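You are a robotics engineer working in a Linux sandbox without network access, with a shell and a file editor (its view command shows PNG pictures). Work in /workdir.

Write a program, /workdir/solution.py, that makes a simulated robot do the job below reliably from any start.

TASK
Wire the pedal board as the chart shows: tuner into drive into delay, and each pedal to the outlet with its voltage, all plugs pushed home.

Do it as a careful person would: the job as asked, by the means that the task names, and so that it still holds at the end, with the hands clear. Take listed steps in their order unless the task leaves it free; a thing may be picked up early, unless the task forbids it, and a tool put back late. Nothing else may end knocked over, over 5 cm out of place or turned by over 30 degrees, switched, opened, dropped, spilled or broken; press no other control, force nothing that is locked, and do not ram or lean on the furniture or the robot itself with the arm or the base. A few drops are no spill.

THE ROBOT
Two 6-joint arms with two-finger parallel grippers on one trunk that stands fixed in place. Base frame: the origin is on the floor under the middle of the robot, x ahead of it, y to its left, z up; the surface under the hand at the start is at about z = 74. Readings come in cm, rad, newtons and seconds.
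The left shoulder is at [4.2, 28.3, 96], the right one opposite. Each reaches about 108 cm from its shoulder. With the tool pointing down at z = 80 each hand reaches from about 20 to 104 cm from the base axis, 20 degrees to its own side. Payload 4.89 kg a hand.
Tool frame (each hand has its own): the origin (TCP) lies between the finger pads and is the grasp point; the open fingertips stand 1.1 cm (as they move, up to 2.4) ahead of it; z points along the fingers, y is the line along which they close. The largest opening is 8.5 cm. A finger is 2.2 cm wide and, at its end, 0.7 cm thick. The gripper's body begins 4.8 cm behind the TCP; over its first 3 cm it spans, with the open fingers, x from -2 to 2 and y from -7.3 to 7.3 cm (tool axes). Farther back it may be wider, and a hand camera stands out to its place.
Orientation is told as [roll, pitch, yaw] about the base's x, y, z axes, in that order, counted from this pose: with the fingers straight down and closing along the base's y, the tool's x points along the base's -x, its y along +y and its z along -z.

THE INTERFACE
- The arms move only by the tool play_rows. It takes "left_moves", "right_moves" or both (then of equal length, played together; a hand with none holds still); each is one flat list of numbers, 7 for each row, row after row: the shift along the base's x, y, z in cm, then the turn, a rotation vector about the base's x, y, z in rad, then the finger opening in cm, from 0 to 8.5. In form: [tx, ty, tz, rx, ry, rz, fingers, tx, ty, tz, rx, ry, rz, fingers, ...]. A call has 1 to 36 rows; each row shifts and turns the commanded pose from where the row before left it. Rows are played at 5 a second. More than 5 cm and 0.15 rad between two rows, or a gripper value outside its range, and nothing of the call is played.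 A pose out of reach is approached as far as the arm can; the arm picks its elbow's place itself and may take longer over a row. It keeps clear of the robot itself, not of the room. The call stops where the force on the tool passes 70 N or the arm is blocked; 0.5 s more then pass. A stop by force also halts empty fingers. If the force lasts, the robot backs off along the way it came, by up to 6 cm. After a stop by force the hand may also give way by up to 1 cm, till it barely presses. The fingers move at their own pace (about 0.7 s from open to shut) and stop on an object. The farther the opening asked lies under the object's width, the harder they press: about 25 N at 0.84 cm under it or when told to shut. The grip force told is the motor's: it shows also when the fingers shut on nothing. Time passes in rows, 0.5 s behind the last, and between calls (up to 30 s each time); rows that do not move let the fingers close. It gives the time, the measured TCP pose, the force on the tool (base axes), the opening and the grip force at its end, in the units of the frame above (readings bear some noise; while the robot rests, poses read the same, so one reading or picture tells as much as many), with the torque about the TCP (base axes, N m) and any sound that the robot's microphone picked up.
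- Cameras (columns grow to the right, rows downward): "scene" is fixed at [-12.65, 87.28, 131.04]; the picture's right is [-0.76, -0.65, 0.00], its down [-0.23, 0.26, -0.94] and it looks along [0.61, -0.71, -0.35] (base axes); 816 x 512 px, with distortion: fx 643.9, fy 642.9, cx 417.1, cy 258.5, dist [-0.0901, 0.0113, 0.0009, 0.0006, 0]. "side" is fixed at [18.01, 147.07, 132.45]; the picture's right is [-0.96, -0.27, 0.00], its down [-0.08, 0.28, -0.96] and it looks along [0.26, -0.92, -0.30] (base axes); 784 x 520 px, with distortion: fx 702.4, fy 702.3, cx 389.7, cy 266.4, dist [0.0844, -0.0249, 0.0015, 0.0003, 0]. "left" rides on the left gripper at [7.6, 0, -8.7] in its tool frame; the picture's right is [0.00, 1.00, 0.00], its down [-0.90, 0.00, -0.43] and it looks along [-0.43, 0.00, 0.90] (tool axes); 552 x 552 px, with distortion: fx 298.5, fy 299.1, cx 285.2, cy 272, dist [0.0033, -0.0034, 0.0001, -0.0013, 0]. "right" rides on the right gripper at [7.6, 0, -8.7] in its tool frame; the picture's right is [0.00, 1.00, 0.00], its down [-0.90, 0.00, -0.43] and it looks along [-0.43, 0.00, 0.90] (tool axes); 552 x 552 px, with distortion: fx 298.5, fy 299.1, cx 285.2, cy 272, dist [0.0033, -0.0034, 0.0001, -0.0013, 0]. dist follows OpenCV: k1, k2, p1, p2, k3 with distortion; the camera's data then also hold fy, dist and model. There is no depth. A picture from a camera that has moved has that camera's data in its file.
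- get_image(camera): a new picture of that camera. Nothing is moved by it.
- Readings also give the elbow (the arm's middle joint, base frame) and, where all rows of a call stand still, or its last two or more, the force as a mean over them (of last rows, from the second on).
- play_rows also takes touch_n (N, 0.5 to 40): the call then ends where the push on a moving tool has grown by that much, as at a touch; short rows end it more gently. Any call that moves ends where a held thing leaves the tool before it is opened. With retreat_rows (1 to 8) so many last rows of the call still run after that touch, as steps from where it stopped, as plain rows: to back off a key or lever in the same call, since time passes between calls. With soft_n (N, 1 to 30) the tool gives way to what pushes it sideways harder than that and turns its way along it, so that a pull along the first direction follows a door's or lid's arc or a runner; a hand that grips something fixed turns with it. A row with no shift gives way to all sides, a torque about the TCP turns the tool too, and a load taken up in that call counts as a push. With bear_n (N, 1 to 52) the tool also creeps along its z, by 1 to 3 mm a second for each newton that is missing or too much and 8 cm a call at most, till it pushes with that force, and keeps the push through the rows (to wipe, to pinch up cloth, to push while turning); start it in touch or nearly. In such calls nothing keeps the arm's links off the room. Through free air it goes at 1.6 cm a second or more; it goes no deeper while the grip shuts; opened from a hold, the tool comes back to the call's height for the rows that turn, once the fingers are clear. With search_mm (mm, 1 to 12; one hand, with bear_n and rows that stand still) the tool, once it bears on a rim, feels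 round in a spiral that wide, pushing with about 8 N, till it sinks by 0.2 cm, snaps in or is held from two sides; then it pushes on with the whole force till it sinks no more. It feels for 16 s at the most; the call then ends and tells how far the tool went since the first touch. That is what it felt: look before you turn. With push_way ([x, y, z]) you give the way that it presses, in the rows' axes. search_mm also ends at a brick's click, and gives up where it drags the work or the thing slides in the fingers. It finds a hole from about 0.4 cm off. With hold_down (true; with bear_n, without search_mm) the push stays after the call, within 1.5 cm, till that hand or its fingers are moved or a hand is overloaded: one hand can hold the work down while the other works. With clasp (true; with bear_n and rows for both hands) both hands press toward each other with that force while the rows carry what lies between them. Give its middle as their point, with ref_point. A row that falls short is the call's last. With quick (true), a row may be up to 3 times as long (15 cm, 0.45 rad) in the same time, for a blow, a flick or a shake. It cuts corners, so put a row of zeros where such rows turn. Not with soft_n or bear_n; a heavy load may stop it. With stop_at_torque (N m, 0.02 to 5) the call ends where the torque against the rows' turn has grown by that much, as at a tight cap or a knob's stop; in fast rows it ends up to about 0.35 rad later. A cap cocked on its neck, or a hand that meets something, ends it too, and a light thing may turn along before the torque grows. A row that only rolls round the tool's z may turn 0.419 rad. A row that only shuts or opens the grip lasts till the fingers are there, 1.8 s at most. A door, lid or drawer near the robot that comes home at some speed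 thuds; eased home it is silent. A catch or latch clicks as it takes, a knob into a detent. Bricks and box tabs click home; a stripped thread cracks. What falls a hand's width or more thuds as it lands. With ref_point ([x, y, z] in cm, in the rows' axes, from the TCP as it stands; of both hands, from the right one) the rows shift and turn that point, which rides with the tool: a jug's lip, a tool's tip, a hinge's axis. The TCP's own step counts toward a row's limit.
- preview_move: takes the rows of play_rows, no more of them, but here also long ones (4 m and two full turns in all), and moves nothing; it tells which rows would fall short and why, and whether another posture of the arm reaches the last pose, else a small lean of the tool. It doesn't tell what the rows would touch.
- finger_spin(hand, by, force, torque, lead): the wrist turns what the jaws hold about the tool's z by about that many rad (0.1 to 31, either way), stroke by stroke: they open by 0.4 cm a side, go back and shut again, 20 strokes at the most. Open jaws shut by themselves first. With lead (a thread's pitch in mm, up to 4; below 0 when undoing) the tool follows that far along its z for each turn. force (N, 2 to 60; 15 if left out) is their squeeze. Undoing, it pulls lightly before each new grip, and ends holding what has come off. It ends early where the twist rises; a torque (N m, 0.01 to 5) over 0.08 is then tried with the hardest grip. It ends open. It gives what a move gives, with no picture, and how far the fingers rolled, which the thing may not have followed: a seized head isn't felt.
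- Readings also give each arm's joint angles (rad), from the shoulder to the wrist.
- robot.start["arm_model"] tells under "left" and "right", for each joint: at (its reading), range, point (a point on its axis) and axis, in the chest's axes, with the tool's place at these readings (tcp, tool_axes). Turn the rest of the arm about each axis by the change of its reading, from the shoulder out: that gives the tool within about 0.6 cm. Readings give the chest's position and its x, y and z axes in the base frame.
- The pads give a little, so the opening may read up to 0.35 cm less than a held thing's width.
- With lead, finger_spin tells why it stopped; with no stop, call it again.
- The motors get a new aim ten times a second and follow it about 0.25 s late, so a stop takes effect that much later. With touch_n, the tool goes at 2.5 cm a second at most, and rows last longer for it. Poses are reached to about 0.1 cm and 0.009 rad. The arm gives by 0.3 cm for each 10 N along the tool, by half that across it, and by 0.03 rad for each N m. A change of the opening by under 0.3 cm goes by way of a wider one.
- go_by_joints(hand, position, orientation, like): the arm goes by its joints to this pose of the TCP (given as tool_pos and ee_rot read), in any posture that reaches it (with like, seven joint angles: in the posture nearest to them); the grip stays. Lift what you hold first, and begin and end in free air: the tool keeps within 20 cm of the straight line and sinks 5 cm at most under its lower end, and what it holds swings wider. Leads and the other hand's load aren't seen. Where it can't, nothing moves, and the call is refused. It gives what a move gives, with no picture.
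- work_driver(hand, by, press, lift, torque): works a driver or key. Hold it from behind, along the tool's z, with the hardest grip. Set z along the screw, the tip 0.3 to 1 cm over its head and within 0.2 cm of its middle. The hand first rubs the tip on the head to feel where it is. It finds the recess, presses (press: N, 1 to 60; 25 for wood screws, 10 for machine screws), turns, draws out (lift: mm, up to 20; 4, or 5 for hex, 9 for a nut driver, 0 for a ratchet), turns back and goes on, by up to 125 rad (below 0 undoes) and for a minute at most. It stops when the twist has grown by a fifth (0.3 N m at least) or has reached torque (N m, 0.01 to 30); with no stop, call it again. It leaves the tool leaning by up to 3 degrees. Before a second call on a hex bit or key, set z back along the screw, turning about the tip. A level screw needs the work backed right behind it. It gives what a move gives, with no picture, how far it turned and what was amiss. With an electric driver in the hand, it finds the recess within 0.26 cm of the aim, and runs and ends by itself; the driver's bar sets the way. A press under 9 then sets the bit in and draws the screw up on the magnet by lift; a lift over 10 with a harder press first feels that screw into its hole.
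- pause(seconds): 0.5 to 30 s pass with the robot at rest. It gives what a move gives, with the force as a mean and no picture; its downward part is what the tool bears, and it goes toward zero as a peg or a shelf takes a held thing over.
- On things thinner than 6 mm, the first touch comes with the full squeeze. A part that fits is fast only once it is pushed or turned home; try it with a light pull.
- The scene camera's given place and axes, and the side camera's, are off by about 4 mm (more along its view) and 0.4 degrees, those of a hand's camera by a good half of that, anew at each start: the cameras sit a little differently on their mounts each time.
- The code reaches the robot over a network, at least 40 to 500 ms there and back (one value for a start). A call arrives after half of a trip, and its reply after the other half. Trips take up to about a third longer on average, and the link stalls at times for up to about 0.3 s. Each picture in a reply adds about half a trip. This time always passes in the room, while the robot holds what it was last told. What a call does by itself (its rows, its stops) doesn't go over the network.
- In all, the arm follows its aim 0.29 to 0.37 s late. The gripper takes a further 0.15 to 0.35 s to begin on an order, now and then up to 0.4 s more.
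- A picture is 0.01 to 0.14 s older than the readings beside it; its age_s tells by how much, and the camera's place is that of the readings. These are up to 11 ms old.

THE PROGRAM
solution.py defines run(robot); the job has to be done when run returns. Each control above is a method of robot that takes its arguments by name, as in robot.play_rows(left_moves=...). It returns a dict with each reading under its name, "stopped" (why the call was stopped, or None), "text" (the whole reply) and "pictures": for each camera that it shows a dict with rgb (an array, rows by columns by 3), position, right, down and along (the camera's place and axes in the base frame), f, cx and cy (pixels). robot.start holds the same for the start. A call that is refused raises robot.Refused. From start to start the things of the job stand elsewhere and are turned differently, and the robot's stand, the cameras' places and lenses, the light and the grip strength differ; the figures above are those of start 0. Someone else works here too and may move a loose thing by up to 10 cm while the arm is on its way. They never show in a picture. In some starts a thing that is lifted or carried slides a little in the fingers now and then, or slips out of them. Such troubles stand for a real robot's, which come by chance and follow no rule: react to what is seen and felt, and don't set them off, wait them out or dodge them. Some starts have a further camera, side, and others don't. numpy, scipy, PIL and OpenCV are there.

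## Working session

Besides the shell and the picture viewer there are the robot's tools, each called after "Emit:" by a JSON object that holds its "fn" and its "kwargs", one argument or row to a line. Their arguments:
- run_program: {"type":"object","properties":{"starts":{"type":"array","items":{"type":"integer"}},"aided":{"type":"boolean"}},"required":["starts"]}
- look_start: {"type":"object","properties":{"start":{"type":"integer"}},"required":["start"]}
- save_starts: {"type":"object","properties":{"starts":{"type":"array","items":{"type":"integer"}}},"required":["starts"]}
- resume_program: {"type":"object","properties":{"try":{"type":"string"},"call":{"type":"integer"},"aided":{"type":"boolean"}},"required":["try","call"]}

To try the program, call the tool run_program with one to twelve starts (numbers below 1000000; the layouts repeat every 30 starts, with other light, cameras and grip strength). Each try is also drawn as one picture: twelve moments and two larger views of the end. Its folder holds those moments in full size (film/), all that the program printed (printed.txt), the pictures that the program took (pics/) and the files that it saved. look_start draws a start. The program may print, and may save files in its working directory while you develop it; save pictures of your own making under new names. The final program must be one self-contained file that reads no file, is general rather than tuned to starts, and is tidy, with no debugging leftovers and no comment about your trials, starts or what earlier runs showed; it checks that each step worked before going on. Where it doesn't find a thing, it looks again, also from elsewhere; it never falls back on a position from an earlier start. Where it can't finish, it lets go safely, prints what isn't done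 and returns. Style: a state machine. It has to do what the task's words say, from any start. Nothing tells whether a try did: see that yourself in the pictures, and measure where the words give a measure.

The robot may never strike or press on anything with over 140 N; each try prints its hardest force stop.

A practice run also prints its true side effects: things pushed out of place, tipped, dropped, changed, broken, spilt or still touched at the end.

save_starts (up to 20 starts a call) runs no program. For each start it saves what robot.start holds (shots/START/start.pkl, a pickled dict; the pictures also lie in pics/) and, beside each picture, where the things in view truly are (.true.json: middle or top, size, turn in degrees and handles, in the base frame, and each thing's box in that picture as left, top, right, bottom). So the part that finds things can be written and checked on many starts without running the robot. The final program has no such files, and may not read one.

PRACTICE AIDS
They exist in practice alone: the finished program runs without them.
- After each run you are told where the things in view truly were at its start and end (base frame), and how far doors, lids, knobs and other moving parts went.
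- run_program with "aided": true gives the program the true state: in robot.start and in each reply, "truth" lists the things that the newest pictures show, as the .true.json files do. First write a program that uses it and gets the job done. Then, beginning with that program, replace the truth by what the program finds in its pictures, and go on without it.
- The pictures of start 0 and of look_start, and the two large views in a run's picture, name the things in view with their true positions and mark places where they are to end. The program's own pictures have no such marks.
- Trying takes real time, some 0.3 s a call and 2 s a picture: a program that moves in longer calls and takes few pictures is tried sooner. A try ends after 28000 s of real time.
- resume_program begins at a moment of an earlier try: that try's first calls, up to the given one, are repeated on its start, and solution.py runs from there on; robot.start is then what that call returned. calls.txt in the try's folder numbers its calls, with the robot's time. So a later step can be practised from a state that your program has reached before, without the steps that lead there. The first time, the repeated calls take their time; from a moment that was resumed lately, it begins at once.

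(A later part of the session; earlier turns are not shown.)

```bash
cd /workdir && ls dev dev/parts && wc -l dev/parts/* && cat dev/build.sh && cat dev/parts/d_job.py
```

```text
dev:
ba0.py
build.sh
e1.py
e2.py
e3.py
end21.png
final_v1.py
geo.py
judge.py
lab_a.png
lab_b.png
lib.py
lib0.py
m1.png
m2.png
mont.py
parts
parts_before_tidy
parts_v1
parts_v2
parts_v3
parts_v4
pics.py
resume.py
simcal.py
t1.py
t10.py
t11.py
t12.py
t13.py
t14.py
t15.py
t16.py
t17.py
t18.py
t19.py
t2.py
t20.py
t21.py
t22.py
t23.py
t24.py
t25.py
t26.py
t27.py
t28.py
t29.py
t3.py
t30.py
t31.py
t32.py
t33.py
t34.py
t4.py
t5.py
t6.py
t7.py
t8.py
t9.py
tr.sh
x_aided_old.py
x_dev.py
x_sab.py
x_sab_faults.py

dev/parts:
a_base.py
b_leads.py
b_seat.py
c_arms.py
d_job.py
  372 dev/parts/a_base.py
  362 dev/parts/b_leads.py
   49 dev/parts/b_seat.py
  126 dev/parts/c_arms.py
  650 dev/parts/d_job.py
 1559 total
#!/bin/bash
cd /workdir; cat dev/parts/[a-w]_*.py > solution.py; [ "$1" = final ] || cat dev/x_dev.py >> solution.py; [ "$1" = sab ] && cat dev/x_sab.py >> solution.py; python3 -c "import ast;ast.parse(open('solution.py').read())"; wc -l solution.py


# ---------------------------------------------------------------------------------------------
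# The job
# ---------------------------------------------------------------------------------------------

SURVEY_HEIGHT, INSPECT_HEIGHT, CARRY_HEIGHT = 28.0, 13.0, 8.0     # of the TCP, over the table
LEASH = 27.0              # the farthest that a loose plug is taken from its lead's seated end
SNAG_FORCE = 7.0          # a pull that ends a move with a plug in the fingers
HOLDING_FORCE = 2.5       # a pull that a plug withstands once it is in its socket
SLIP = 0.35               # a plug that sits farther off its place in the fingers is gripped anew
AIM_OFFSETS = (0.0, 0.0, 0.25, -0.25)       # how much higher the tip is aimed with each new grip
# Laying a hanging power lead down: the hand's distance from the other plug's place, its height and its pitch.
LAYING = ((-6, 51, -0.8), (-6, 43, -0.8), (8, 38, -0.6), (20, 28, -0.4), (32.5, CARRY_HEIGHT, 0.0))
OVERHANG = 3.0            # how far behind the hand that other plug hangs
PARTS_OF_A_SLIDE = np.linspace(0.125, 1, 8)
MAX_TRIES, MAX_TOWS, MAX_PRESSES, MAX_DOUBTS = 24, 4, 2, 2
SUSPECT_GAP = 0.04        # a plug that seems to stand out by more is pressed once more
HOME_GAP = 0.1            # a pressed plug that stands out by less is home
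# Where the sockets are looked for from: the hand, its distance from them, and its height.
SOCKET_LOOKOUTS = (("left", 9, 12), ("right", 9, 12), ("left", 6, 12), ("right", 13, 13))
# Where the table is surveyed from: ahead of the sockets, outward of the lead, and higher than usual.
LOOKOUTS = ((-15, 0, 0), (-15, 18, 0), (-21, -4, 5), (-15, -18, 0), (-10, 34, 2), (-10, -34, 2), (-9, 8, -3))


@dataclass
class Choice:
    """The plug to handle next and its socket. `sure` is 1 or more where no other look is needed;
    `offset` is how far to the side of its sockets a wholly loose lead lies; `pinch` is where
    along a hemmed-in plug the fingers have room."""
    plug: Plug
    socket: str
    sure: float = 1.0
    table: Table = None
    cable: np.ndarray = None
    partner: Plug = None
    offset: float = 0.0
    pinch: float = None

    @property
    def merit(self):
        return min(self.sure, 1.0) - self.offset / 15


def has_width(opening, width):
    """Whether fingers that have stopped at this opening hold a thing of this width, and nothing else."""
    return -0.2 < opening - width < 0.14


class Wiring:
    """The state machine: every state does one step, checks it, and returns the next state.

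    Once:           find_board -> find_sockets -> measure_sockets
    For each plug:  choose -> inspect -> grasp -> lay_out (a loose power lead) -> carry -> insert -> release
    If need be:     pluck, tow (a hemmed-in plug), put_back, unplug (a snag),
                    regrip, set_down (a poor grip), verify, press (no snap)
    At the end:     check -> finish
    """

    def __init__(self, robot):
        self.arms = Arms(robot)
        self.board = None
        self.hand = "left"
        self.socket_lookouts = iter(SOCKET_LOOKOUTS)
        self.filled = {}          # socket: the colour of the plug that is home in it
        # How often each remedy was used: for each lead, and for each socket.
        self.tries, self.doubts = Counter(), Counter()
        self.plucks, self.tows, self.regrips, self.presses, self.rechecks = (Counter() for _ in range(5))
        self.tugged = set()       # sockets whose cable may have been pulled
        self.centres = {}         # lead: where along the board it was last seen
        self.mistakes = []        # places where a closer look showed no plug
        self.lead = self.survey = self.choice = None
        self.drop = None          # how far the held plug's axis is under the TCP
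        self.slip = 0.0           # how far it sits ahead of its usual place in the fingers
        self.fast = False         # whether the plug last pressed was held by its socket

    def run(self):
        state = self.find_board
        while state:
            try:
                state = state()
            except self.arms.robot.Refused as refusal:
                print(f"A move was refused in {state.__name__}: {refusal}")
                state = None if state == self.finish else self.finish

    # States: finding the board -----------------------------------------------------------------

    def find_board(self):
        """Look down with both hands for the coloured pedals."""
        for ahead, across, height in ((60, 20, 30), (50, 16, 38), (68, 30, 34)):
            self.arms.move({hand: [Pose(np.array([ahead, SIDE[hand] * across, TABLE_GUESS + height]))]
                            for hand in HANDS}, dict.fromkeys(HANDS, OPEN))
            self.board = spot_board([self.arms.look(hand) for hand in HANDS])
            if self.board:
                return self.find_sockets
        print("The pedal board was not found.")
        return self.finish

    def find_sockets(self):
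        """Look at the pedals' faces for the row of sockets."""
        for hand, distance, height in self.socket_lookouts:
            self.bring(hand, Pose(self.board.place(-distance, SIDE[hand] * 13, height), self.board.yaw, -0.7))
            board = match_sockets(self.arms.look(hand), self.board)
            if board:
                self.board = board
                return self.measure_sockets
        print("The sockets were not found.")
        return self.finish

    def measure_sockets(self):
        """View the sockets from several sides, to place them and the hand cameras exactly."""
        shots, given = [], self.arms.mounts
        for across in (13, 9):
            for hand in sorted(HANDS, key=lambda hand: hand != self.hand):
                for distance, height, yaw, pitch in ((9, 12, 0, -0.7), (1, 10.5, 0.8, -0.4), (1, 10.5, -0.8, -0.4),
                                                     (1, 10.5, 0, 0)):
                    yaw += self.board.yaw
                    position = self.board.place(0, SIDE[hand] * across, height) - distance * heading(yaw)
                    self.bring(hand, Pose(position, yaw, pitch))
                    shots.append((hand, self.arms.look(hand)))
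            board, mounts, good = calibrate(shots, self.board, given)
            if min(good.values()) >= 3:
                self.board, self.arms.mounts = board, mounts
                return self.choose
        return self.find_sockets

    # States: one plug --------------------------------------------------------------------------

    def choose(self):
        """Survey the table for the next plug."""
        self.lead = self.next_lead()
        if self.lead is None or self.arms.popped:
            return self.check
        self.tries[self.lead] += 1
        if self.lead[0] == "black" and self.seated() and self.tows[self.empty(self.lead)[0]] >= MAX_TOWS:
            return self.unplug
        self.choice = self.search(thorough=self.tries[self.lead] % 3 == 0)
        if self.choice:
            return self.inspect if self.choice.plug.score else self.tow
        print(f"No plug was found for {' and '.join(self.empty(self.lead))}.")
        self.tries[self.lead] += MAX_TRIES // 3
        self.mistakes = []
        return self.choose

    def inspect(self):
        """Look at the chosen plug from close by: is it there, and does it lie free?"""
        plug, socket = self.choice.plug, self.choice.socket
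        yaw = plug.yaw if abs(plug.yaw) < WRIST_TURN else wrap(plug.yaw + np.pi)
        close = self.look_closely(self.best_hand(plug, socket), [*plug.at(plug.shape.grip + 2)[:2], yaw])
        mark = plug.at(plug.shape.mark)
        near = [seen for seen in close.loose[plug.colour] if np.linalg.norm(seen.at(plug.shape.mark) - mark) < 2.5]
        seen = min(near, key=lambda seen: plug.distance(seen.at(plug.shape.mark)) - 4 * seen.score, default=None)
        if seen is None:
            self.mistakes.append(mark)
            return self.choose
        if seen.score > 0.75 and close.is_free(seen):
            self.choice.plug = seen
            return self.grasp
        if seen.score > 0.75 and seen.shape is JACK and self.plucks[socket] <= self.tows[socket] + 1:
            self.choice.pinch = close.pinch(seen)
            if self.choice.pinch is not None:
                self.choice.plug = seen
                return self.pluck
        if seen.score > 0.68 and self.tows[socket] >= MAX_TOWS and close.can_grip(seen):
            self.tows[socket] -= 2
            self.choice.plug = seen
            return self.grasp
        return self.tow

    def pluck(self):
        """Pick a hemmed-in jack up where there is room, with the fingertips just above the thin cables."""
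        plug, along = self.choice.plug, self.choice.pinch
        self.plucks[self.choice.socket] += 1
        self.slip, width = plug.shape.grip - along, plug.shape.width(along)
        if self.lower(plug.grip(along), width + PLAY, 2 * BARREL.cable_radius) and self.shut_on(width):
            return self.set_down
        self.let_go(width + PLAY)
        return self.choose

    def tow(self):
        """Take a hemmed-in plug by its cable and slide it to a free place; the farther, the more often this failed."""
        survey, plug, cable = self.choice.table, self.choice.plug, self.choice.cable[:int(22 / TRACE_STEP)]
        self.tows[self.choice.socket] += 1
        hold = self.find_hold(plug, cable)
        if hold is None:
            return self.choose
        room, moves = survey.room(plug, cable), self.slides(survey, hold)
        strain = self.strain(hold + moves, plug.shape.cable - 5 - TRACE_STEP * nearest(cable, hold))
        moves = moves[strain <= strain[~moves.any(axis=1)]]
        spots = [self.spot_merit(survey, room, plug.shape, grips) - self.strain(grips, LEASH)
                 for grips in plug.towed(hold, moves)]
        ploughed = sum(np.minimum(survey.clearance(room, hold + part * moves, 0.4), 0) for part in PARTS_OF_A_SLIDE)
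        cost = max(0.16 - 0.06 * self.tows[self.choice.socket], -0.1)
        merit = (np.min(spots, axis=0) + 6 * ploughed
                 - cost * np.linalg.norm(moves[:, :2], axis=1) - 1.5 * np.abs(moves[:, 2]))
        self.drag(hold, hold + moves[np.argmax(merit)])
        return self.choose

    def grasp(self):
        """Close the fingers on the plug's body; their opening tells whether they have it."""
        plug = self.choice.plug
        if self.lower(plug.grip(), plug.shape.opening, 0.12) and self.shut_on(2 * plug.shape.radius):
            self.slip, self.drop = 0.0, self.arms.position(self.hand)[2] - plug.front[2]
            return self.lay_out if plug.shape is BARREL and not self.seated() else self.carry
        self.let_go(plug.shape.opening)
        return self.choose

    def lay_out(self):
        """Lift a lead by the held plug until it hangs clear, and lay it straight over the other cables."""
        choice, start = self.choice, self.arms.aims[self.hand].at_height(self.board.table + CARRY_HEIGHT)
        _, choice.socket, landing, laying = max(map(self.plan_laying, self.lead[1:]), key=lambda plan: plan[0])
        choice.partner = landing
        ahead, across = self.board.local(start.position)
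        top = Pose(self.board.place(np.clip(ahead, -18, -12), across, LAYING[0][1]), self.board.yaw, LAYING[0][2])
        if not self.convey([start, top, *laying]):
            return self.put_back
        for socket in self.lead[1:]:
            self.tows[socket] = 0
        return self.carry

    def carry(self):
        """Bring the plug in line with its socket, and see how it sits in the fingers."""
        arms, hand, shape = self.arms, self.hand, self.choice.plug.shape
        path = [arms.aims[hand].at_height(self.board.table + CARRY_HEIGHT)]
        ahead, across = self.board.local(path[0].position)
        if ahead > -6 and abs(across) > PLATE_HALF_WIDTH - 2:
            path.append(path[0].shifted((-9 - ahead) * heading(self.board.yaw)))
        doubtful = self.seated() and self.choice.sure < 1 and shape is BARREL
        self.doubts[self.lead] += bool(doubtful)
        ready = self.reach(hand, self.choice.socket) > 0.7 and not (doubtful and self.doubts[self.lead] <= MAX_DOUBTS)
        if ready:
            back = 10.5 if shape is BARREL else 14.5
            path.append(Pose(self.board.place(-back, SOCKETS[self.choice.socket], CARRY_HEIGHT), self.board.yaw))
        if not self.convey(path):
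            return self.put_back
        if not (ready and self.holds_plug()):
            return self.set_down
        front = arms.position(hand) - shape.grip * heading(self.board.yaw) - self.drop * UP
        slip, skew = find_slip(arms.look(hand), front, self.board.yaw, shape)
        self.slip = np.clip(slip, -0.5, 0.5)
        return self.insert if max(abs(slip), skew) < SLIP * (1 + self.regrips[self.choice.socket]) else self.regrip

    def insert(self):
        """Feel for the hole with the tip, then push the plug home."""
        arms, hand, socket = self.arms, self.hand, self.choice.socket
        arms.snapped, self.presses[socket] = False, 0
        self.drop += AIM_OFFSETS[self.regrips[socket] % len(AIM_OFFSETS)]
        before = self.at_socket(-1.3)
        if arms.move({hand: [before.at_height(self.board.table + CARRY_HEIGHT), before]}, step=2.0):
            arms.move({hand: [self.at_socket(0.5)]}, step=0.4, rest=2)
            if self.holds_plug() and self.push() < self.choice.plug.shape.entry_force:
                self.push_home()
                if arms.snapped or self.resists_pull():
                    return self.release
        self.withdraw()
        return self.regrip

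    def release(self):
        """Let go of the plug in its socket; it is home if it snapped in."""
        socket = self.choice.socket
        self.ease(0.1)
        self.let_go(self.choice.plug.shape.opening + 0.1)
        if not self.arms.snapped:
            return self.verify
        self.filled[socket] = self.choice.plug.colour
        if self.choice.partner:
            self.centres[self.lead] = (SOCKETS[socket] + self.board.local(self.choice.partner.front)[1]) / 2
< truncated lines 349-469 >
...""No longer count the plug in a socket as home, and choose it."""
        plug = Plug(self.filled.pop(socket), self.board.socket(socket), self.board.yaw)
        return Choice(plug, socket, table=self.survey)

    def middle(self):
        """The place along the board between the present lead's sockets."""
        return np.mean([SOCKETS[name] for name in self.lead[1:]])

    def search(self, thorough):
        """Survey from one lookout after another until the next plug is sure. The best choice, or None."""
        centre, outward = self.centres.get(self.lead, self.middle()), np.sign(self.middle())
        lookouts = [(ahead, centre + outward * aside, higher) for ahead, aside, higher in LOOKOUTS]
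        best, visited = None, []
        while lookouts and not (best and (best.sure >= 1 or len(visited) >= 4 and not thorough)):
            ahead, across, higher = lookouts.pop(0)
            visited.append((ahead, across))
            hand = self.hand if SIDE[self.hand] * across > -8 else other_hand(self.hand)
            place = self.board.place(np.clip(ahead, -22, -4), np.clip(across, -42, 42), SURVEY_HEIGHT + higher)
            self.bring(hand, Pose(place, self.board.yaw))
            self.survey = Table(self.arms.look(hand), self.board, self.filled, self.mistakes)
            choice = self.second_plug(self.survey) if self.seated() else self.first_plug(self.survey)
            if choice and (not best or choice.merit > best.merit):
                best, self.centres[self.lead] = choice, across
                ahead, across = self.board.local(choice.plug.front)
                if choice.plug.score and np.linalg.norm(np.array(visited) - [ahead - 9, across], axis=1).min() > 7:
                    lookouts.insert(0, (ahead - 9, across, 0))
        return best

    def first_plug(self, table):
        """Of the nearest lead, the plug that is easier to take and need not cross over the other."""
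        def across(plug):
            return self.board.local(plug.front)[1]

        def ease(pair, end):
            spread = (SOCKETS[sockets[end]] - across(pair[1 - end])) * (1, -1)[end]
            weight = 0.2 if colour == "black" else 1.0
            return weight * np.clip(spread, -15, 15) + 12 * table.is_free(pair[end]) - 6 * self.tows[sockets[end]]

        def choice(pair):
            end = max((end for end in (0, 1) if pair[end].score), key=lambda end: ease(pair, end))
            sure = np.interp(min(plug.score for plug in pair), [0.0, 0.65], [0.3, 1.0])
            offset = abs(np.mean([across(plug) for plug in pair]) - self.middle())
            return Choice(pair[end], sockets[end], sure, table, table.cable(pair[end], 22), pair[1 - end], offset)

        colour, *sockets = self.lead
        return max(map(choice, table.leads(colour)), key=lambda choice: choice.merit, default=None)

    def second_plug(self, table):
        """The loose plug of the lead whose other plug is home."""
        spare = sum(lead[0] == self.lead[0] and len(self.empty(lead)) == 2 for lead in CHART)
        plug, cable, sure = table.partner(self.seated(), spare)
        return Choice(plug, self.empty(self.lead)[0], sure, table, cable)

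    def plan_laying(self, socket):
        """How best to lay out the held lead for this socket: the merit, the socket, the other plug, the path."""
        board, table, plug = self.board, self.choice.table, self.choice.plug
        side = np.sign(self.middle() - SOCKETS[socket])
        room = table.room(plug, table.cable(plug, plug.shape.cable), partner=self.choice.partner)
        plans = []
        for ahead, away in lattice(np.arange(-24.0, -10), np.arange(18.0, 33)):
            across = SOCKETS[socket] + side * away
            path = [Pose(board.place(ahead + OVERHANG, across - side * back, height), board.yaw, pitch)
                    for back, height, pitch in LAYING]
            strip = board.place(ahead, across + side * np.arange(-3.0, 8)[:, None], 0.0)
            slack = min(self.arms.slack(self.hand, pose) for pose in path)
            towards_idle_hand = max(-SIDE[self.hand] * board.local(pose.position)[1] for pose in path)
            merit = (min(table.grid.read(room, strip).min(), 4.5) + 0.04 * away - 0.15 * max(-20 - ahead, 0)
                     - 0.5 * max(np.hypot(away, ahead + 4) - 33, 0) - max(1 - slack, towards_idle_hand - 24, 0)
                     - 9 * (self.reach(self.hand, socket) < 0.7))
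            landing = Plug(plug.colour, board.place(ahead, across, plug.shape.radius), board.yaw + side * np.pi / 2)
            plans.append((merit, socket, landing, path))
        return max(plans, key=lambda plan: plan[0])

    def find_hold(self, plug, cable):
        """A free place on a plug's cable, near the plug and checked from close by; or None."""
        survey = self.choice.table
        hold = survey.hold(plug.colour, cable[2:], survey.room(plug, cable))
        if hold is None:
            return None
        lookout = [*(hold[:2] + 4 * heading(hold[2])[:2]), hold[2]]
        close = self.look_closely(self.handier(self.over(lookout, INSPECT_HEIGHT)), lookout)
        cable = close.centred(plug.colour, cable)
        return close.hold(plug.colour, cable[2:], close.room(plug, cable))

    def handier(self, pose):
        """The hand for a pose: the one in use, unless the other reaches it much better."""
        slacks = {hand: self.arms.slack(hand, pose) for hand in HANDS}
        return max(HANDS, key=lambda hand: slacks[hand] + 8 * (hand == self.hand and slacks[hand] > 4))

    def reach(self, hand, socket):
        """How much farther the arm could stretch when it puts a plug into this socket."""
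        return min(self.arms.slack(hand, Pose(self.board.place(ahead, SOCKETS[socket], height)))
                   for ahead, height in ((-0.8, SOCKET_HEIGHT + 2), (-2.0, CARRY_HEIGHT)))

    def best_hand(self, plug, socket):
        """The hand that reaches both a plug and its socket best."""
        def merit(hand):
            to_plug = self.arms.slack(hand, self.over(plug.grip(), CARRY_HEIGHT))
            slack = min(to_plug, self.reach(hand, socket))
            return slack + 6 * (hand == self.hand and slack > 4) - 50 * (to_plug < 0.7)

        return max(HANDS, key=merit)

    def spot_merit(self, table, room, shape, grips):
        """How good a place each of `grips` is for a plug: free, in reach, and facing ahead."""
        behind = np.column_stack([laid_out(np.array([[shape.tail - shape.grip - 2, 0]]), grips)[:, 0], grips[:, 2]])
        merit = 3 * np.minimum(table.clearance(room, grips, shape.opening, shape), 1.2)
        merit += np.clip(table.clearance(room, behind, 0.0), -1, 0.5)
        merit -= 2 * np.maximum(np.abs(grips[:, 2]) - 1.6, 0)
        merit -= np.maximum(5 - TABLE_FRONT - self.board.local(grips)[0], 0)
        merit -= [9 * (self.arms.slack(self.hand, self.over(grip, CARRY_HEIGHT)) < 1.5) for grip in grips]
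        return merit

    def strain(self, places, length):
        """By how much places lie farther than `length` from the present lead's seated plug."""
        if not self.seated():
            return np.zeros(len(places))
        tail = self.board.socket(self.seated()) + SHAPES[self.lead[0]].tail * heading(self.board.yaw)
        return np.maximum(np.linalg.norm(places[:, :2] - tail[:2], axis=1) - length, 0)

    def slides(self, table, hold):
        """The shifts and turns that the hand can make along the table from `hold`."""
        moves = lattice(np.arange(-12.0, 13), np.arange(-12.0, 13), np.arange(-3, 4) * 0.35)
        possible = np.abs(hold[2] + moves[:, 2]) < WRIST_TURN
        for part in PARTS_OF_A_SLIDE:
            possible &= table.hand_fits(hold + part * moves)
        possible &= [self.arms.slack(self.hand, self.over(hold + move, FINGER_LENGTH)) > 1 for move in moves]
        return moves[possible | ~moves.any(axis=1)]

    # Moving ------------------------------------------------------------------------------------

    def over(self, pose, height):
        """The hand over a place (x, y, yaw), with its TCP at a height over the table."""
        return Pose(np.array([pose[0], pose[1], self.board.table + height]), pose[2])

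    def park(self, hand):
        return Pose(self.board.place(-20, SIDE[hand] * 44, SURVEY_HEIGHT), self.board.yaw)

    def bring(self, hand, pose):
        """Take an open hand to a pose, and the other one out of its way."""
        idle, self.hand = other_hand(hand), hand
        paths = {hand: [pose]}
        if np.linalg.norm(self.arms.position(idle) - self.park(idle).position) > 4:
            paths[idle] = [self.park(idle)]
        if not self.arms.move(paths, {hand: OPEN}) and idle in paths:
            self.arms.move({idle: paths[idle]})
            self.arms.move({hand: [pose]})

    def look_closely(self, hand, pose):
        self.bring(hand, self.over(pose, INSPECT_HEIGHT))
        return Table(self.arms.look(hand), self.board, self.filled)

    def lower(self, pose, opening, height):
        """Go down until the fingertips are at a height over the table. True unless they are blocked."""
        arms, hand, goal = self.arms, self.hand, self.over(pose, FINGER_LENGTH + height)
        return (arms.move({hand: [self.over(pose, CARRY_HEIGHT + 1)] * 3}, {hand: opening})
                and (arms.move({hand: [goal]}, step=0.5, rest=2, touch_n=10)
                     or arms.position(hand)[2] - self.board.table - FINGER_LENGTH < max(height, 0) + 0.25))

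    def drag(self, hold, goal):
        """Pinch a cable at `hold` and slide it along the table to `goal`."""
        if self.lower(hold, CABLE_OPENING, -0.15) and 0.12 < self.arms.grip(self.hand, 0) < 1.0:
            path = [self.over(pose, FINGER_LENGTH + 0.25) for pose in (hold, goal, goal)]
            if not self.arms.move({self.hand: path}, step=0.5, touch_n=6):
                self.tugged.add(self.seated())
        self.let_go(CABLE_OPENING + 0.9)

    def convey(self, path):
        """Move with a plug in the fingers. True unless its lead snags or it slips out."""
        arms, hand = self.arms, self.hand
        arrived = arms.move({hand: path}, step=2.0, rest=1, touch_n=SNAG_FORCE)
        pull = np.linalg.norm(arms.force(hand))
        if pull > SNAG_FORCE / 2 or not arrived:
            self.tugged.add(self.seated())
        return arrived and pull < SNAG_FORCE and arms.width(hand) > 0.12

    def lay_down(self, grip):
        """Take the held plug to a place (x, y, yaw) on the table. True unless it is stopped on the way."""
        if not self.convey([self.over(grip, CARRY_HEIGHT)]):
            return False
        self.arms.move({self.hand: [self.over(grip, FINGER_LENGTH + 0.15)]}, step=0.5, touch_n=10)
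        return True

    def grip_in_socket(self):
        """Close the fingers on the chosen plug where it sticks in its socket. True if they find it."""
        arms, plug, socket = self.arms, self.choice.plug, self.choice.socket
        self.slip, self.drop, arms.snapped = 0.0, FINGER_LENGTH - plug.shape.radius, False
        self.bring(max(HANDS, key=lambda hand: self.reach(hand, socket)), self.over(plug.grip(), INSPECT_HEIGHT))
        return (self.lower(plug.grip(), plug.shape.opening, SOCKET_HEIGHT - plug.shape.radius)
                and arms.grip(self.hand, 0) > 2 * plug.shape.radius - 0.2)

    def let_go(self, opening):
        self.arms.grip(self.hand, opening)
        aim, clear = self.arms.aims[self.hand], self.board.table + CARRY_HEIGHT + 2
        self.arms.move({self.hand: [aim.at_height(max(aim.position[2], clear))]}, step=2.5)
        self.mistakes = []

    def shut_on(self, width):
        """Close the fingers, only lightly unless they find this width. True if they hold it."""
        return all(has_width(self.arms.grip(self.hand, opening), width) for opening in (width - 0.3, 0))

    def holds_plug(self):
        return has_width(self.arms.width(self.hand), 2 * self.choice.plug.shape.radius)

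    def at_socket(self, depth):
        """The hand's pose with the held plug's tip `depth` inside the socket."""
        shape = self.choice.plug.shape
        along = depth - shape.pin + shape.grip - self.slip
        return Pose(self.board.socket(self.choice.socket) + along * heading(self.board.yaw) + self.drop * UP,
                    self.board.yaw)

    def depth(self):
        return (self.arms.position(self.hand) - self.at_socket(0.0).position) @ heading(self.board.yaw)

    def push(self):
        return -self.arms.force(self.hand) @ heading(self.board.yaw)

    def ease(self, lead):
        """Stop pushing: aim the hand `lead` beyond the place that it has got to."""
        aim, way = self.arms.aims[self.hand], heading(self.board.yaw)
        shift = (self.arms.position(self.hand) - aim.position) @ way + lead
        self.arms.move({self.hand: [Pose(aim.position + shift * way, self.board.yaw)]}, rest=2)

    def push_home(self):
        """Push until the plug snaps in or the force is well over what that takes."""
        arms, hand = self.arms, self.hand
        arms.move({hand: [self.at_socket(self.choice.plug.shape.pin + 0.7)]}, step=0.35, rest=2, touch_n=22)
        for _ in range(4):
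            if arms.snapped or self.push() > 25:
                break
            arms.move({hand: [arms.aims[hand].shifted(0.3 * heading(self.board.yaw))]}, rest=2)

    def resists_pull(self):
        """Pull lightly on the held plug. True if a socket holds it back."""
        self.ease(-0.35)
        return -self.push() > HOLDING_FORCE

    def withdraw(self):
        """Draw the held plug straight back until its tip is clear of the socket."""
        aim = self.arms.aims[self.hand]
        self.arms.move({self.hand: [aim.shifted((-1.5 - max(self.depth(), 0) - self.push() / STIFFNESS)
                                                * heading(self.board.yaw))]}, step=0.6)

    def gaps(self, sockets, limit):
        """How far the plug in each of these sockets stands out, or None; over `limit`, it is looked at twice."""
        colours = {name: lead[0] for lead in CHART for name in lead[1:]}
        gaps = dict.fromkeys(sockets)
        for ahead, aside in ((-1.0, 4.0), (-4.0, -1.0)):
            waiting = sorted((name for name in gaps if gaps[name] is None or gaps[name] > limit), key=SOCKETS.get)
            while waiting:
                across = SOCKETS[waiting[0]] + aside
                pose = Pose(self.board.place(ahead, across, INSPECT_HEIGHT - 1), self.board.yaw)
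                self.bring(self.handier(pose), pose)
                view = self.arms.look(self.hand)
                while waiting and SOCKETS[waiting[0]] < across + 7:
                    name = waiting.pop(0)
                    both = gaps[name], find_gap(view, self.board, name, colours[name])
                    gaps[name] = min((gap for gap in both if gap is not None), default=None)
        return gaps


def run(robot):
    Wiring(robot).run()
```

```bash
cd /workdir && sed -n 240,375p dev/parts/d_job.py; cat dev/parts/b_seat.py
```

```text
        self.slip = np.clip(slip, -0.5, 0.5)
        return self.insert if max(abs(slip), skew) < SLIP * (1 + self.regrips[self.choice.socket]) else self.regrip

    def insert(self):
        """Feel for the hole with the tip, then push the plug home."""
        arms, hand, socket = self.arms, self.hand, self.choice.socket
        arms.snapped, self.presses[socket] = False, 0
        self.drop += AIM_OFFSETS[self.regrips[socket] % len(AIM_OFFSETS)]
        before = self.at_socket(-1.3)
        if arms.move({hand: [before.at_height(self.board.table + CARRY_HEIGHT), before]}, step=2.0):
            arms.move({hand: [self.at_socket(0.5)]}, step=0.4, rest=2)
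            if self.holds_plug() and self.push() < self.choice.plug.shape.entry_force:
                self.push_home()
                if arms.snapped or self.resists_pull():
                    return self.release
        self.withdraw()
        return self.regrip

    def release(self):
        """Let go of the plug in its socket; it is home if it snapped in."""
        socket = self.choice.socket
        self.ease(0.1)
        self.let_go(self.choice.plug.shape.opening + 0.1)
        if not self.arms.snapped:
            return self.verify
        self.filled[socket] = self.choice.plug.colour
        if self.choice.partner:
            self.centres[self.lead] = (SOCKETS[socket] + self.board.local(self.choice.partner.front)[1]) / 2
        print(f"{socket}: home")
        return self.choose

    def verify(self):
        """Look at a plug that gave no snap. It is home once it was pressed and shows no gap."""
        plug, socket = self.choice.plug, self.choice.socket
        gap = self.gaps([socket], HOME_GAP)[socket]
        if self.presses[socket] and (self.fast if gap is None else gap < HOME_GAP):
            self.filled[socket] = plug.colour
            print(f"{socket}: home")
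            return self.choose
        if self.presses[socket] > (0 if gap is None else MAX_PRESSES):
            return self.choose
        plug.front = self.board.socket(socket) - max(gap or 0.0, 0.0) * heading(self.board.yaw)
        plug.yaw = self.board.yaw
        return self.press

    def press(self):
        """Grip a plug anew in its socket and push it home; take it out if it is loose or won't go home."""
        socket = self.choice.socket
        self.presses[socket] += 1
        self.fast = self.grip_in_socket() and self.presses[socket] <= MAX_PRESSES and self.resists_pull()
        if self.fast:
            self.push_home()
        elif self.holds_plug():
            self.withdraw()
            return self.regrip
        return self.release

    def unplug(self):
        """Take the seated plug of a tangled power lead out again, to lay the lead out anew."""
        socket = self.seated()
        for name in self.lead[1:]:
            self.tows[name] = self.presses[name] = 0
        self.choice = self.reopen(socket)
        if not (self.grip_in_socket() and self.holds_plug()):
            return self.release
        self.withdraw()
        return self.lay_out

    def put_back(self):
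        """A move with a plug was stopped: unless the plug has slipped out, return it to where it lay."""
        plug = self.choice.plug
        if self.arms.grip(self.hand, 0) > 0.12:
            self.tows[self.choice.socket] = MAX_TOWS
            ahead, across = self.board.local(plug.grip())
            self.lay_down([*self.board.place(min(ahead, -8), across, 0)[:2], plug.yaw])
        self.let_go(plug.shape.opening + 0.4)
        return self.choose

    def regrip(self):
        """The plug sits askew in the fingers or didn't go in: it is to be tried again with a new grip."""
        self.regrips[self.choice.socket] += 1
        return self.set_down

    def set_down(self):
        """Lay the held plug on a free place in front of its socket, to be gripped anew."""
        table, plug, socket = self.choice.table, self.choice.plug, self.choice.socket
        spots = lattice(np.arange(-22.0, -7), SOCKETS[socket] + np.arange(-24.0, 25), [0.0])
        places = self.board.place(spots[:, :1], spots[:, 1:2], 0.0)
        grips = np.column_stack([places[:, :2], np.full(len(places), self.board.yaw)])
        inserter = max(HANDS, key=lambda hand: self.reach(hand, socket))
        room = table.room(plug, table.cable(plug, 15))
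        landings = grips + self.slip * heading(self.board.yaw)
        merit = (self.spot_merit(table, room, plug.shape, landings) - self.strain(landings, LEASH)
                 - 0.08 * np.hypot(spots[:, 0] + 11, spots[:, 1] - SOCKETS[socket])
                 - [9 * (self.arms.slack(inserter, self.over(grip, CARRY_HEIGHT)) < 2) for grip in grips])
        grip = grips[np.argmax(merit)]
        if not (self.convey([self.arms.aims[self.hand].at_height(self.board.table + CARRY_HEIGHT)])
                and self.lay_down(grip)):
            return self.put_back
        self.let_go(plug.shape.opening + 0.4)
        self.centres[self.lead] = (SOCKETS[socket] + self.board.local(grip)[1]) / 2
        return self.choose

    # States: the end ---------------------------------------------------------------------------

    def check(self):
        """Look at all seated plugs once more, and go back to any that may be out or not home."""
        self.arms.popped = False
        gaps = self.gaps(self.filled, np.inf)
        for socket in sorted(gaps, key=lambda socket: gaps[socket] is not None):
            suspect = gaps[socket] is None or gaps[socket] > SUSPECT_GAP or socket in self.tugged
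            if suspect and self.rechecks[socket] < MAX_PRESSES:
                self.rechecks[socket] += 1
                self.tugged.discard(socket)
                self.presses[socket] = 0
                self.lead = next(lead for lead in CHART if socket in lead)
                self.choice = self.reopen(socket)
                return self.verify
        return self.choose if self.next_lead() else self.finish

    def finish(self):
        """Let go of whatever is held, move both hands clear, and tell what isn't done."""
        if self.board:
            if 0.12 < self.arms.width(self.hand) and self.arms.openings[self.hand] == 0:
                self.let_go(2.2)
            self.arms.move({hand: [self.park(hand)] for hand in HANDS}, dict.fromkeys(HANDS, OPEN))
        missing = [name for lead in CHART for name in self.empty(lead)]
        print("Not done: no plug is home in " + ", ".join(missing) + "." if missing else "All ten plugs are home.")

    # Choosing ----------------------------------------------------------------------------------

    def next_lead(self):
        """The first lead that isn't done, or None. One that keeps failing waits for those of other colours."""
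        firsts = {}
        for lead in CHART:
            if self.empty(lead):


# ---------------------------------------------------------------------------------------------
# Plugs in the fingers and in the sockets
# ---------------------------------------------------------------------------------------------

def outline(shape):
    """A plug's front and rear edge as seen from behind and above: their points and normals."""
    def rim(along, radius, angles, normal):
        points = np.column_stack([np.full(len(angles), along), radius * np.sin(angles), radius * np.cos(angles)])
        return points, np.tile(normal, (len(angles), 1))

    spread = np.linspace(-0.8, 0.8, 7)
    if shape is BARREL:
        return (rim(0.0, shape.radius, spread, [0.7, 0, 0.7]),
                rim(0.06 - shape.body, shape.radius, np.array([-2.1, -1.95, 1.95, 2.1]), [-0.9, 0, -0.4]))
    dome = np.column_stack([0.64 * np.cos(spread), np.sin(spread), 0.77 * np.cos(spread)])
    return (([shape.pin - shape.pin_radius, 0, 0] + shape.pin_radius * dome, dome),
            rim(0.15 - shape.body, shape.boot_radius, spread, [0.9, 0, 0.4]))


def find_edge(view, front, yaw, edge, span):
    """How far ahead of its expected place an edge of a plug shows, within `span`; and its contrast."""
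    points, normals = edge
    warm = np.log(cv2.GaussianBlur(view.rgb[..., :2].mean(axis=2).astype(np.float32), (0, 0), 0.8) + 20)
    shifts = lattice(np.arange(*span, 0.03), [-0.06, 0.0, 0.06], [0.0])
    inner, outer = (view.sample(front + (shifts[:, None] + points + side * normals) @ turn(yaw).as_matrix().T,
                                warm, cv2.INTER_LINEAR) for side in (-0.13, 0.01))
    contrast = np.mean(outer - inner, axis=1)
    best = np.argmax(contrast / (1 + 0.6 * np.abs(shifts[:, 0])))
    return shifts[best, 0], contrast[best]


def find_slip(view, front, yaw, shape):
    """How far a held plug sits ahead of its expected place, and by how much its two ends differ in that."""
    shifts = [find_edge(view, front, yaw, edge, (-1.5, 1.5))[0] for edge in outline(shape)]
    return np.mean(shifts), np.ptp(shifts)


def find_gap(view, board, name, colour):
    """How far the plug in a socket stands out from home, or None if no plug shows there."""
    shape = SHAPES[colour]
    shift, contrast = find_edge(view, board.socket(name), board.yaw, outline(shape)[1], (-shape.pin, 0.3))
    grid = Grid(board.socket(name), board.yaw, (-9, -1), (-3, 3), 0.08)
    rgb = view.sample(grid.points)
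    shade = shades_of(rgb, np.percentile(rgb.reshape(-1, 3), 70, axis=0))[colour]
    mark = np.array([[*(board.socket(name) + (shift + shape.mark) * heading(board.yaw))[:2], board.yaw]])
    present = grid.read(shade, laid_out(patch((-0.6, 0.1), (0.0, 0.25)), mark)).mean() > 0.4
    return -shift if present and contrast > 0.1 else None
```

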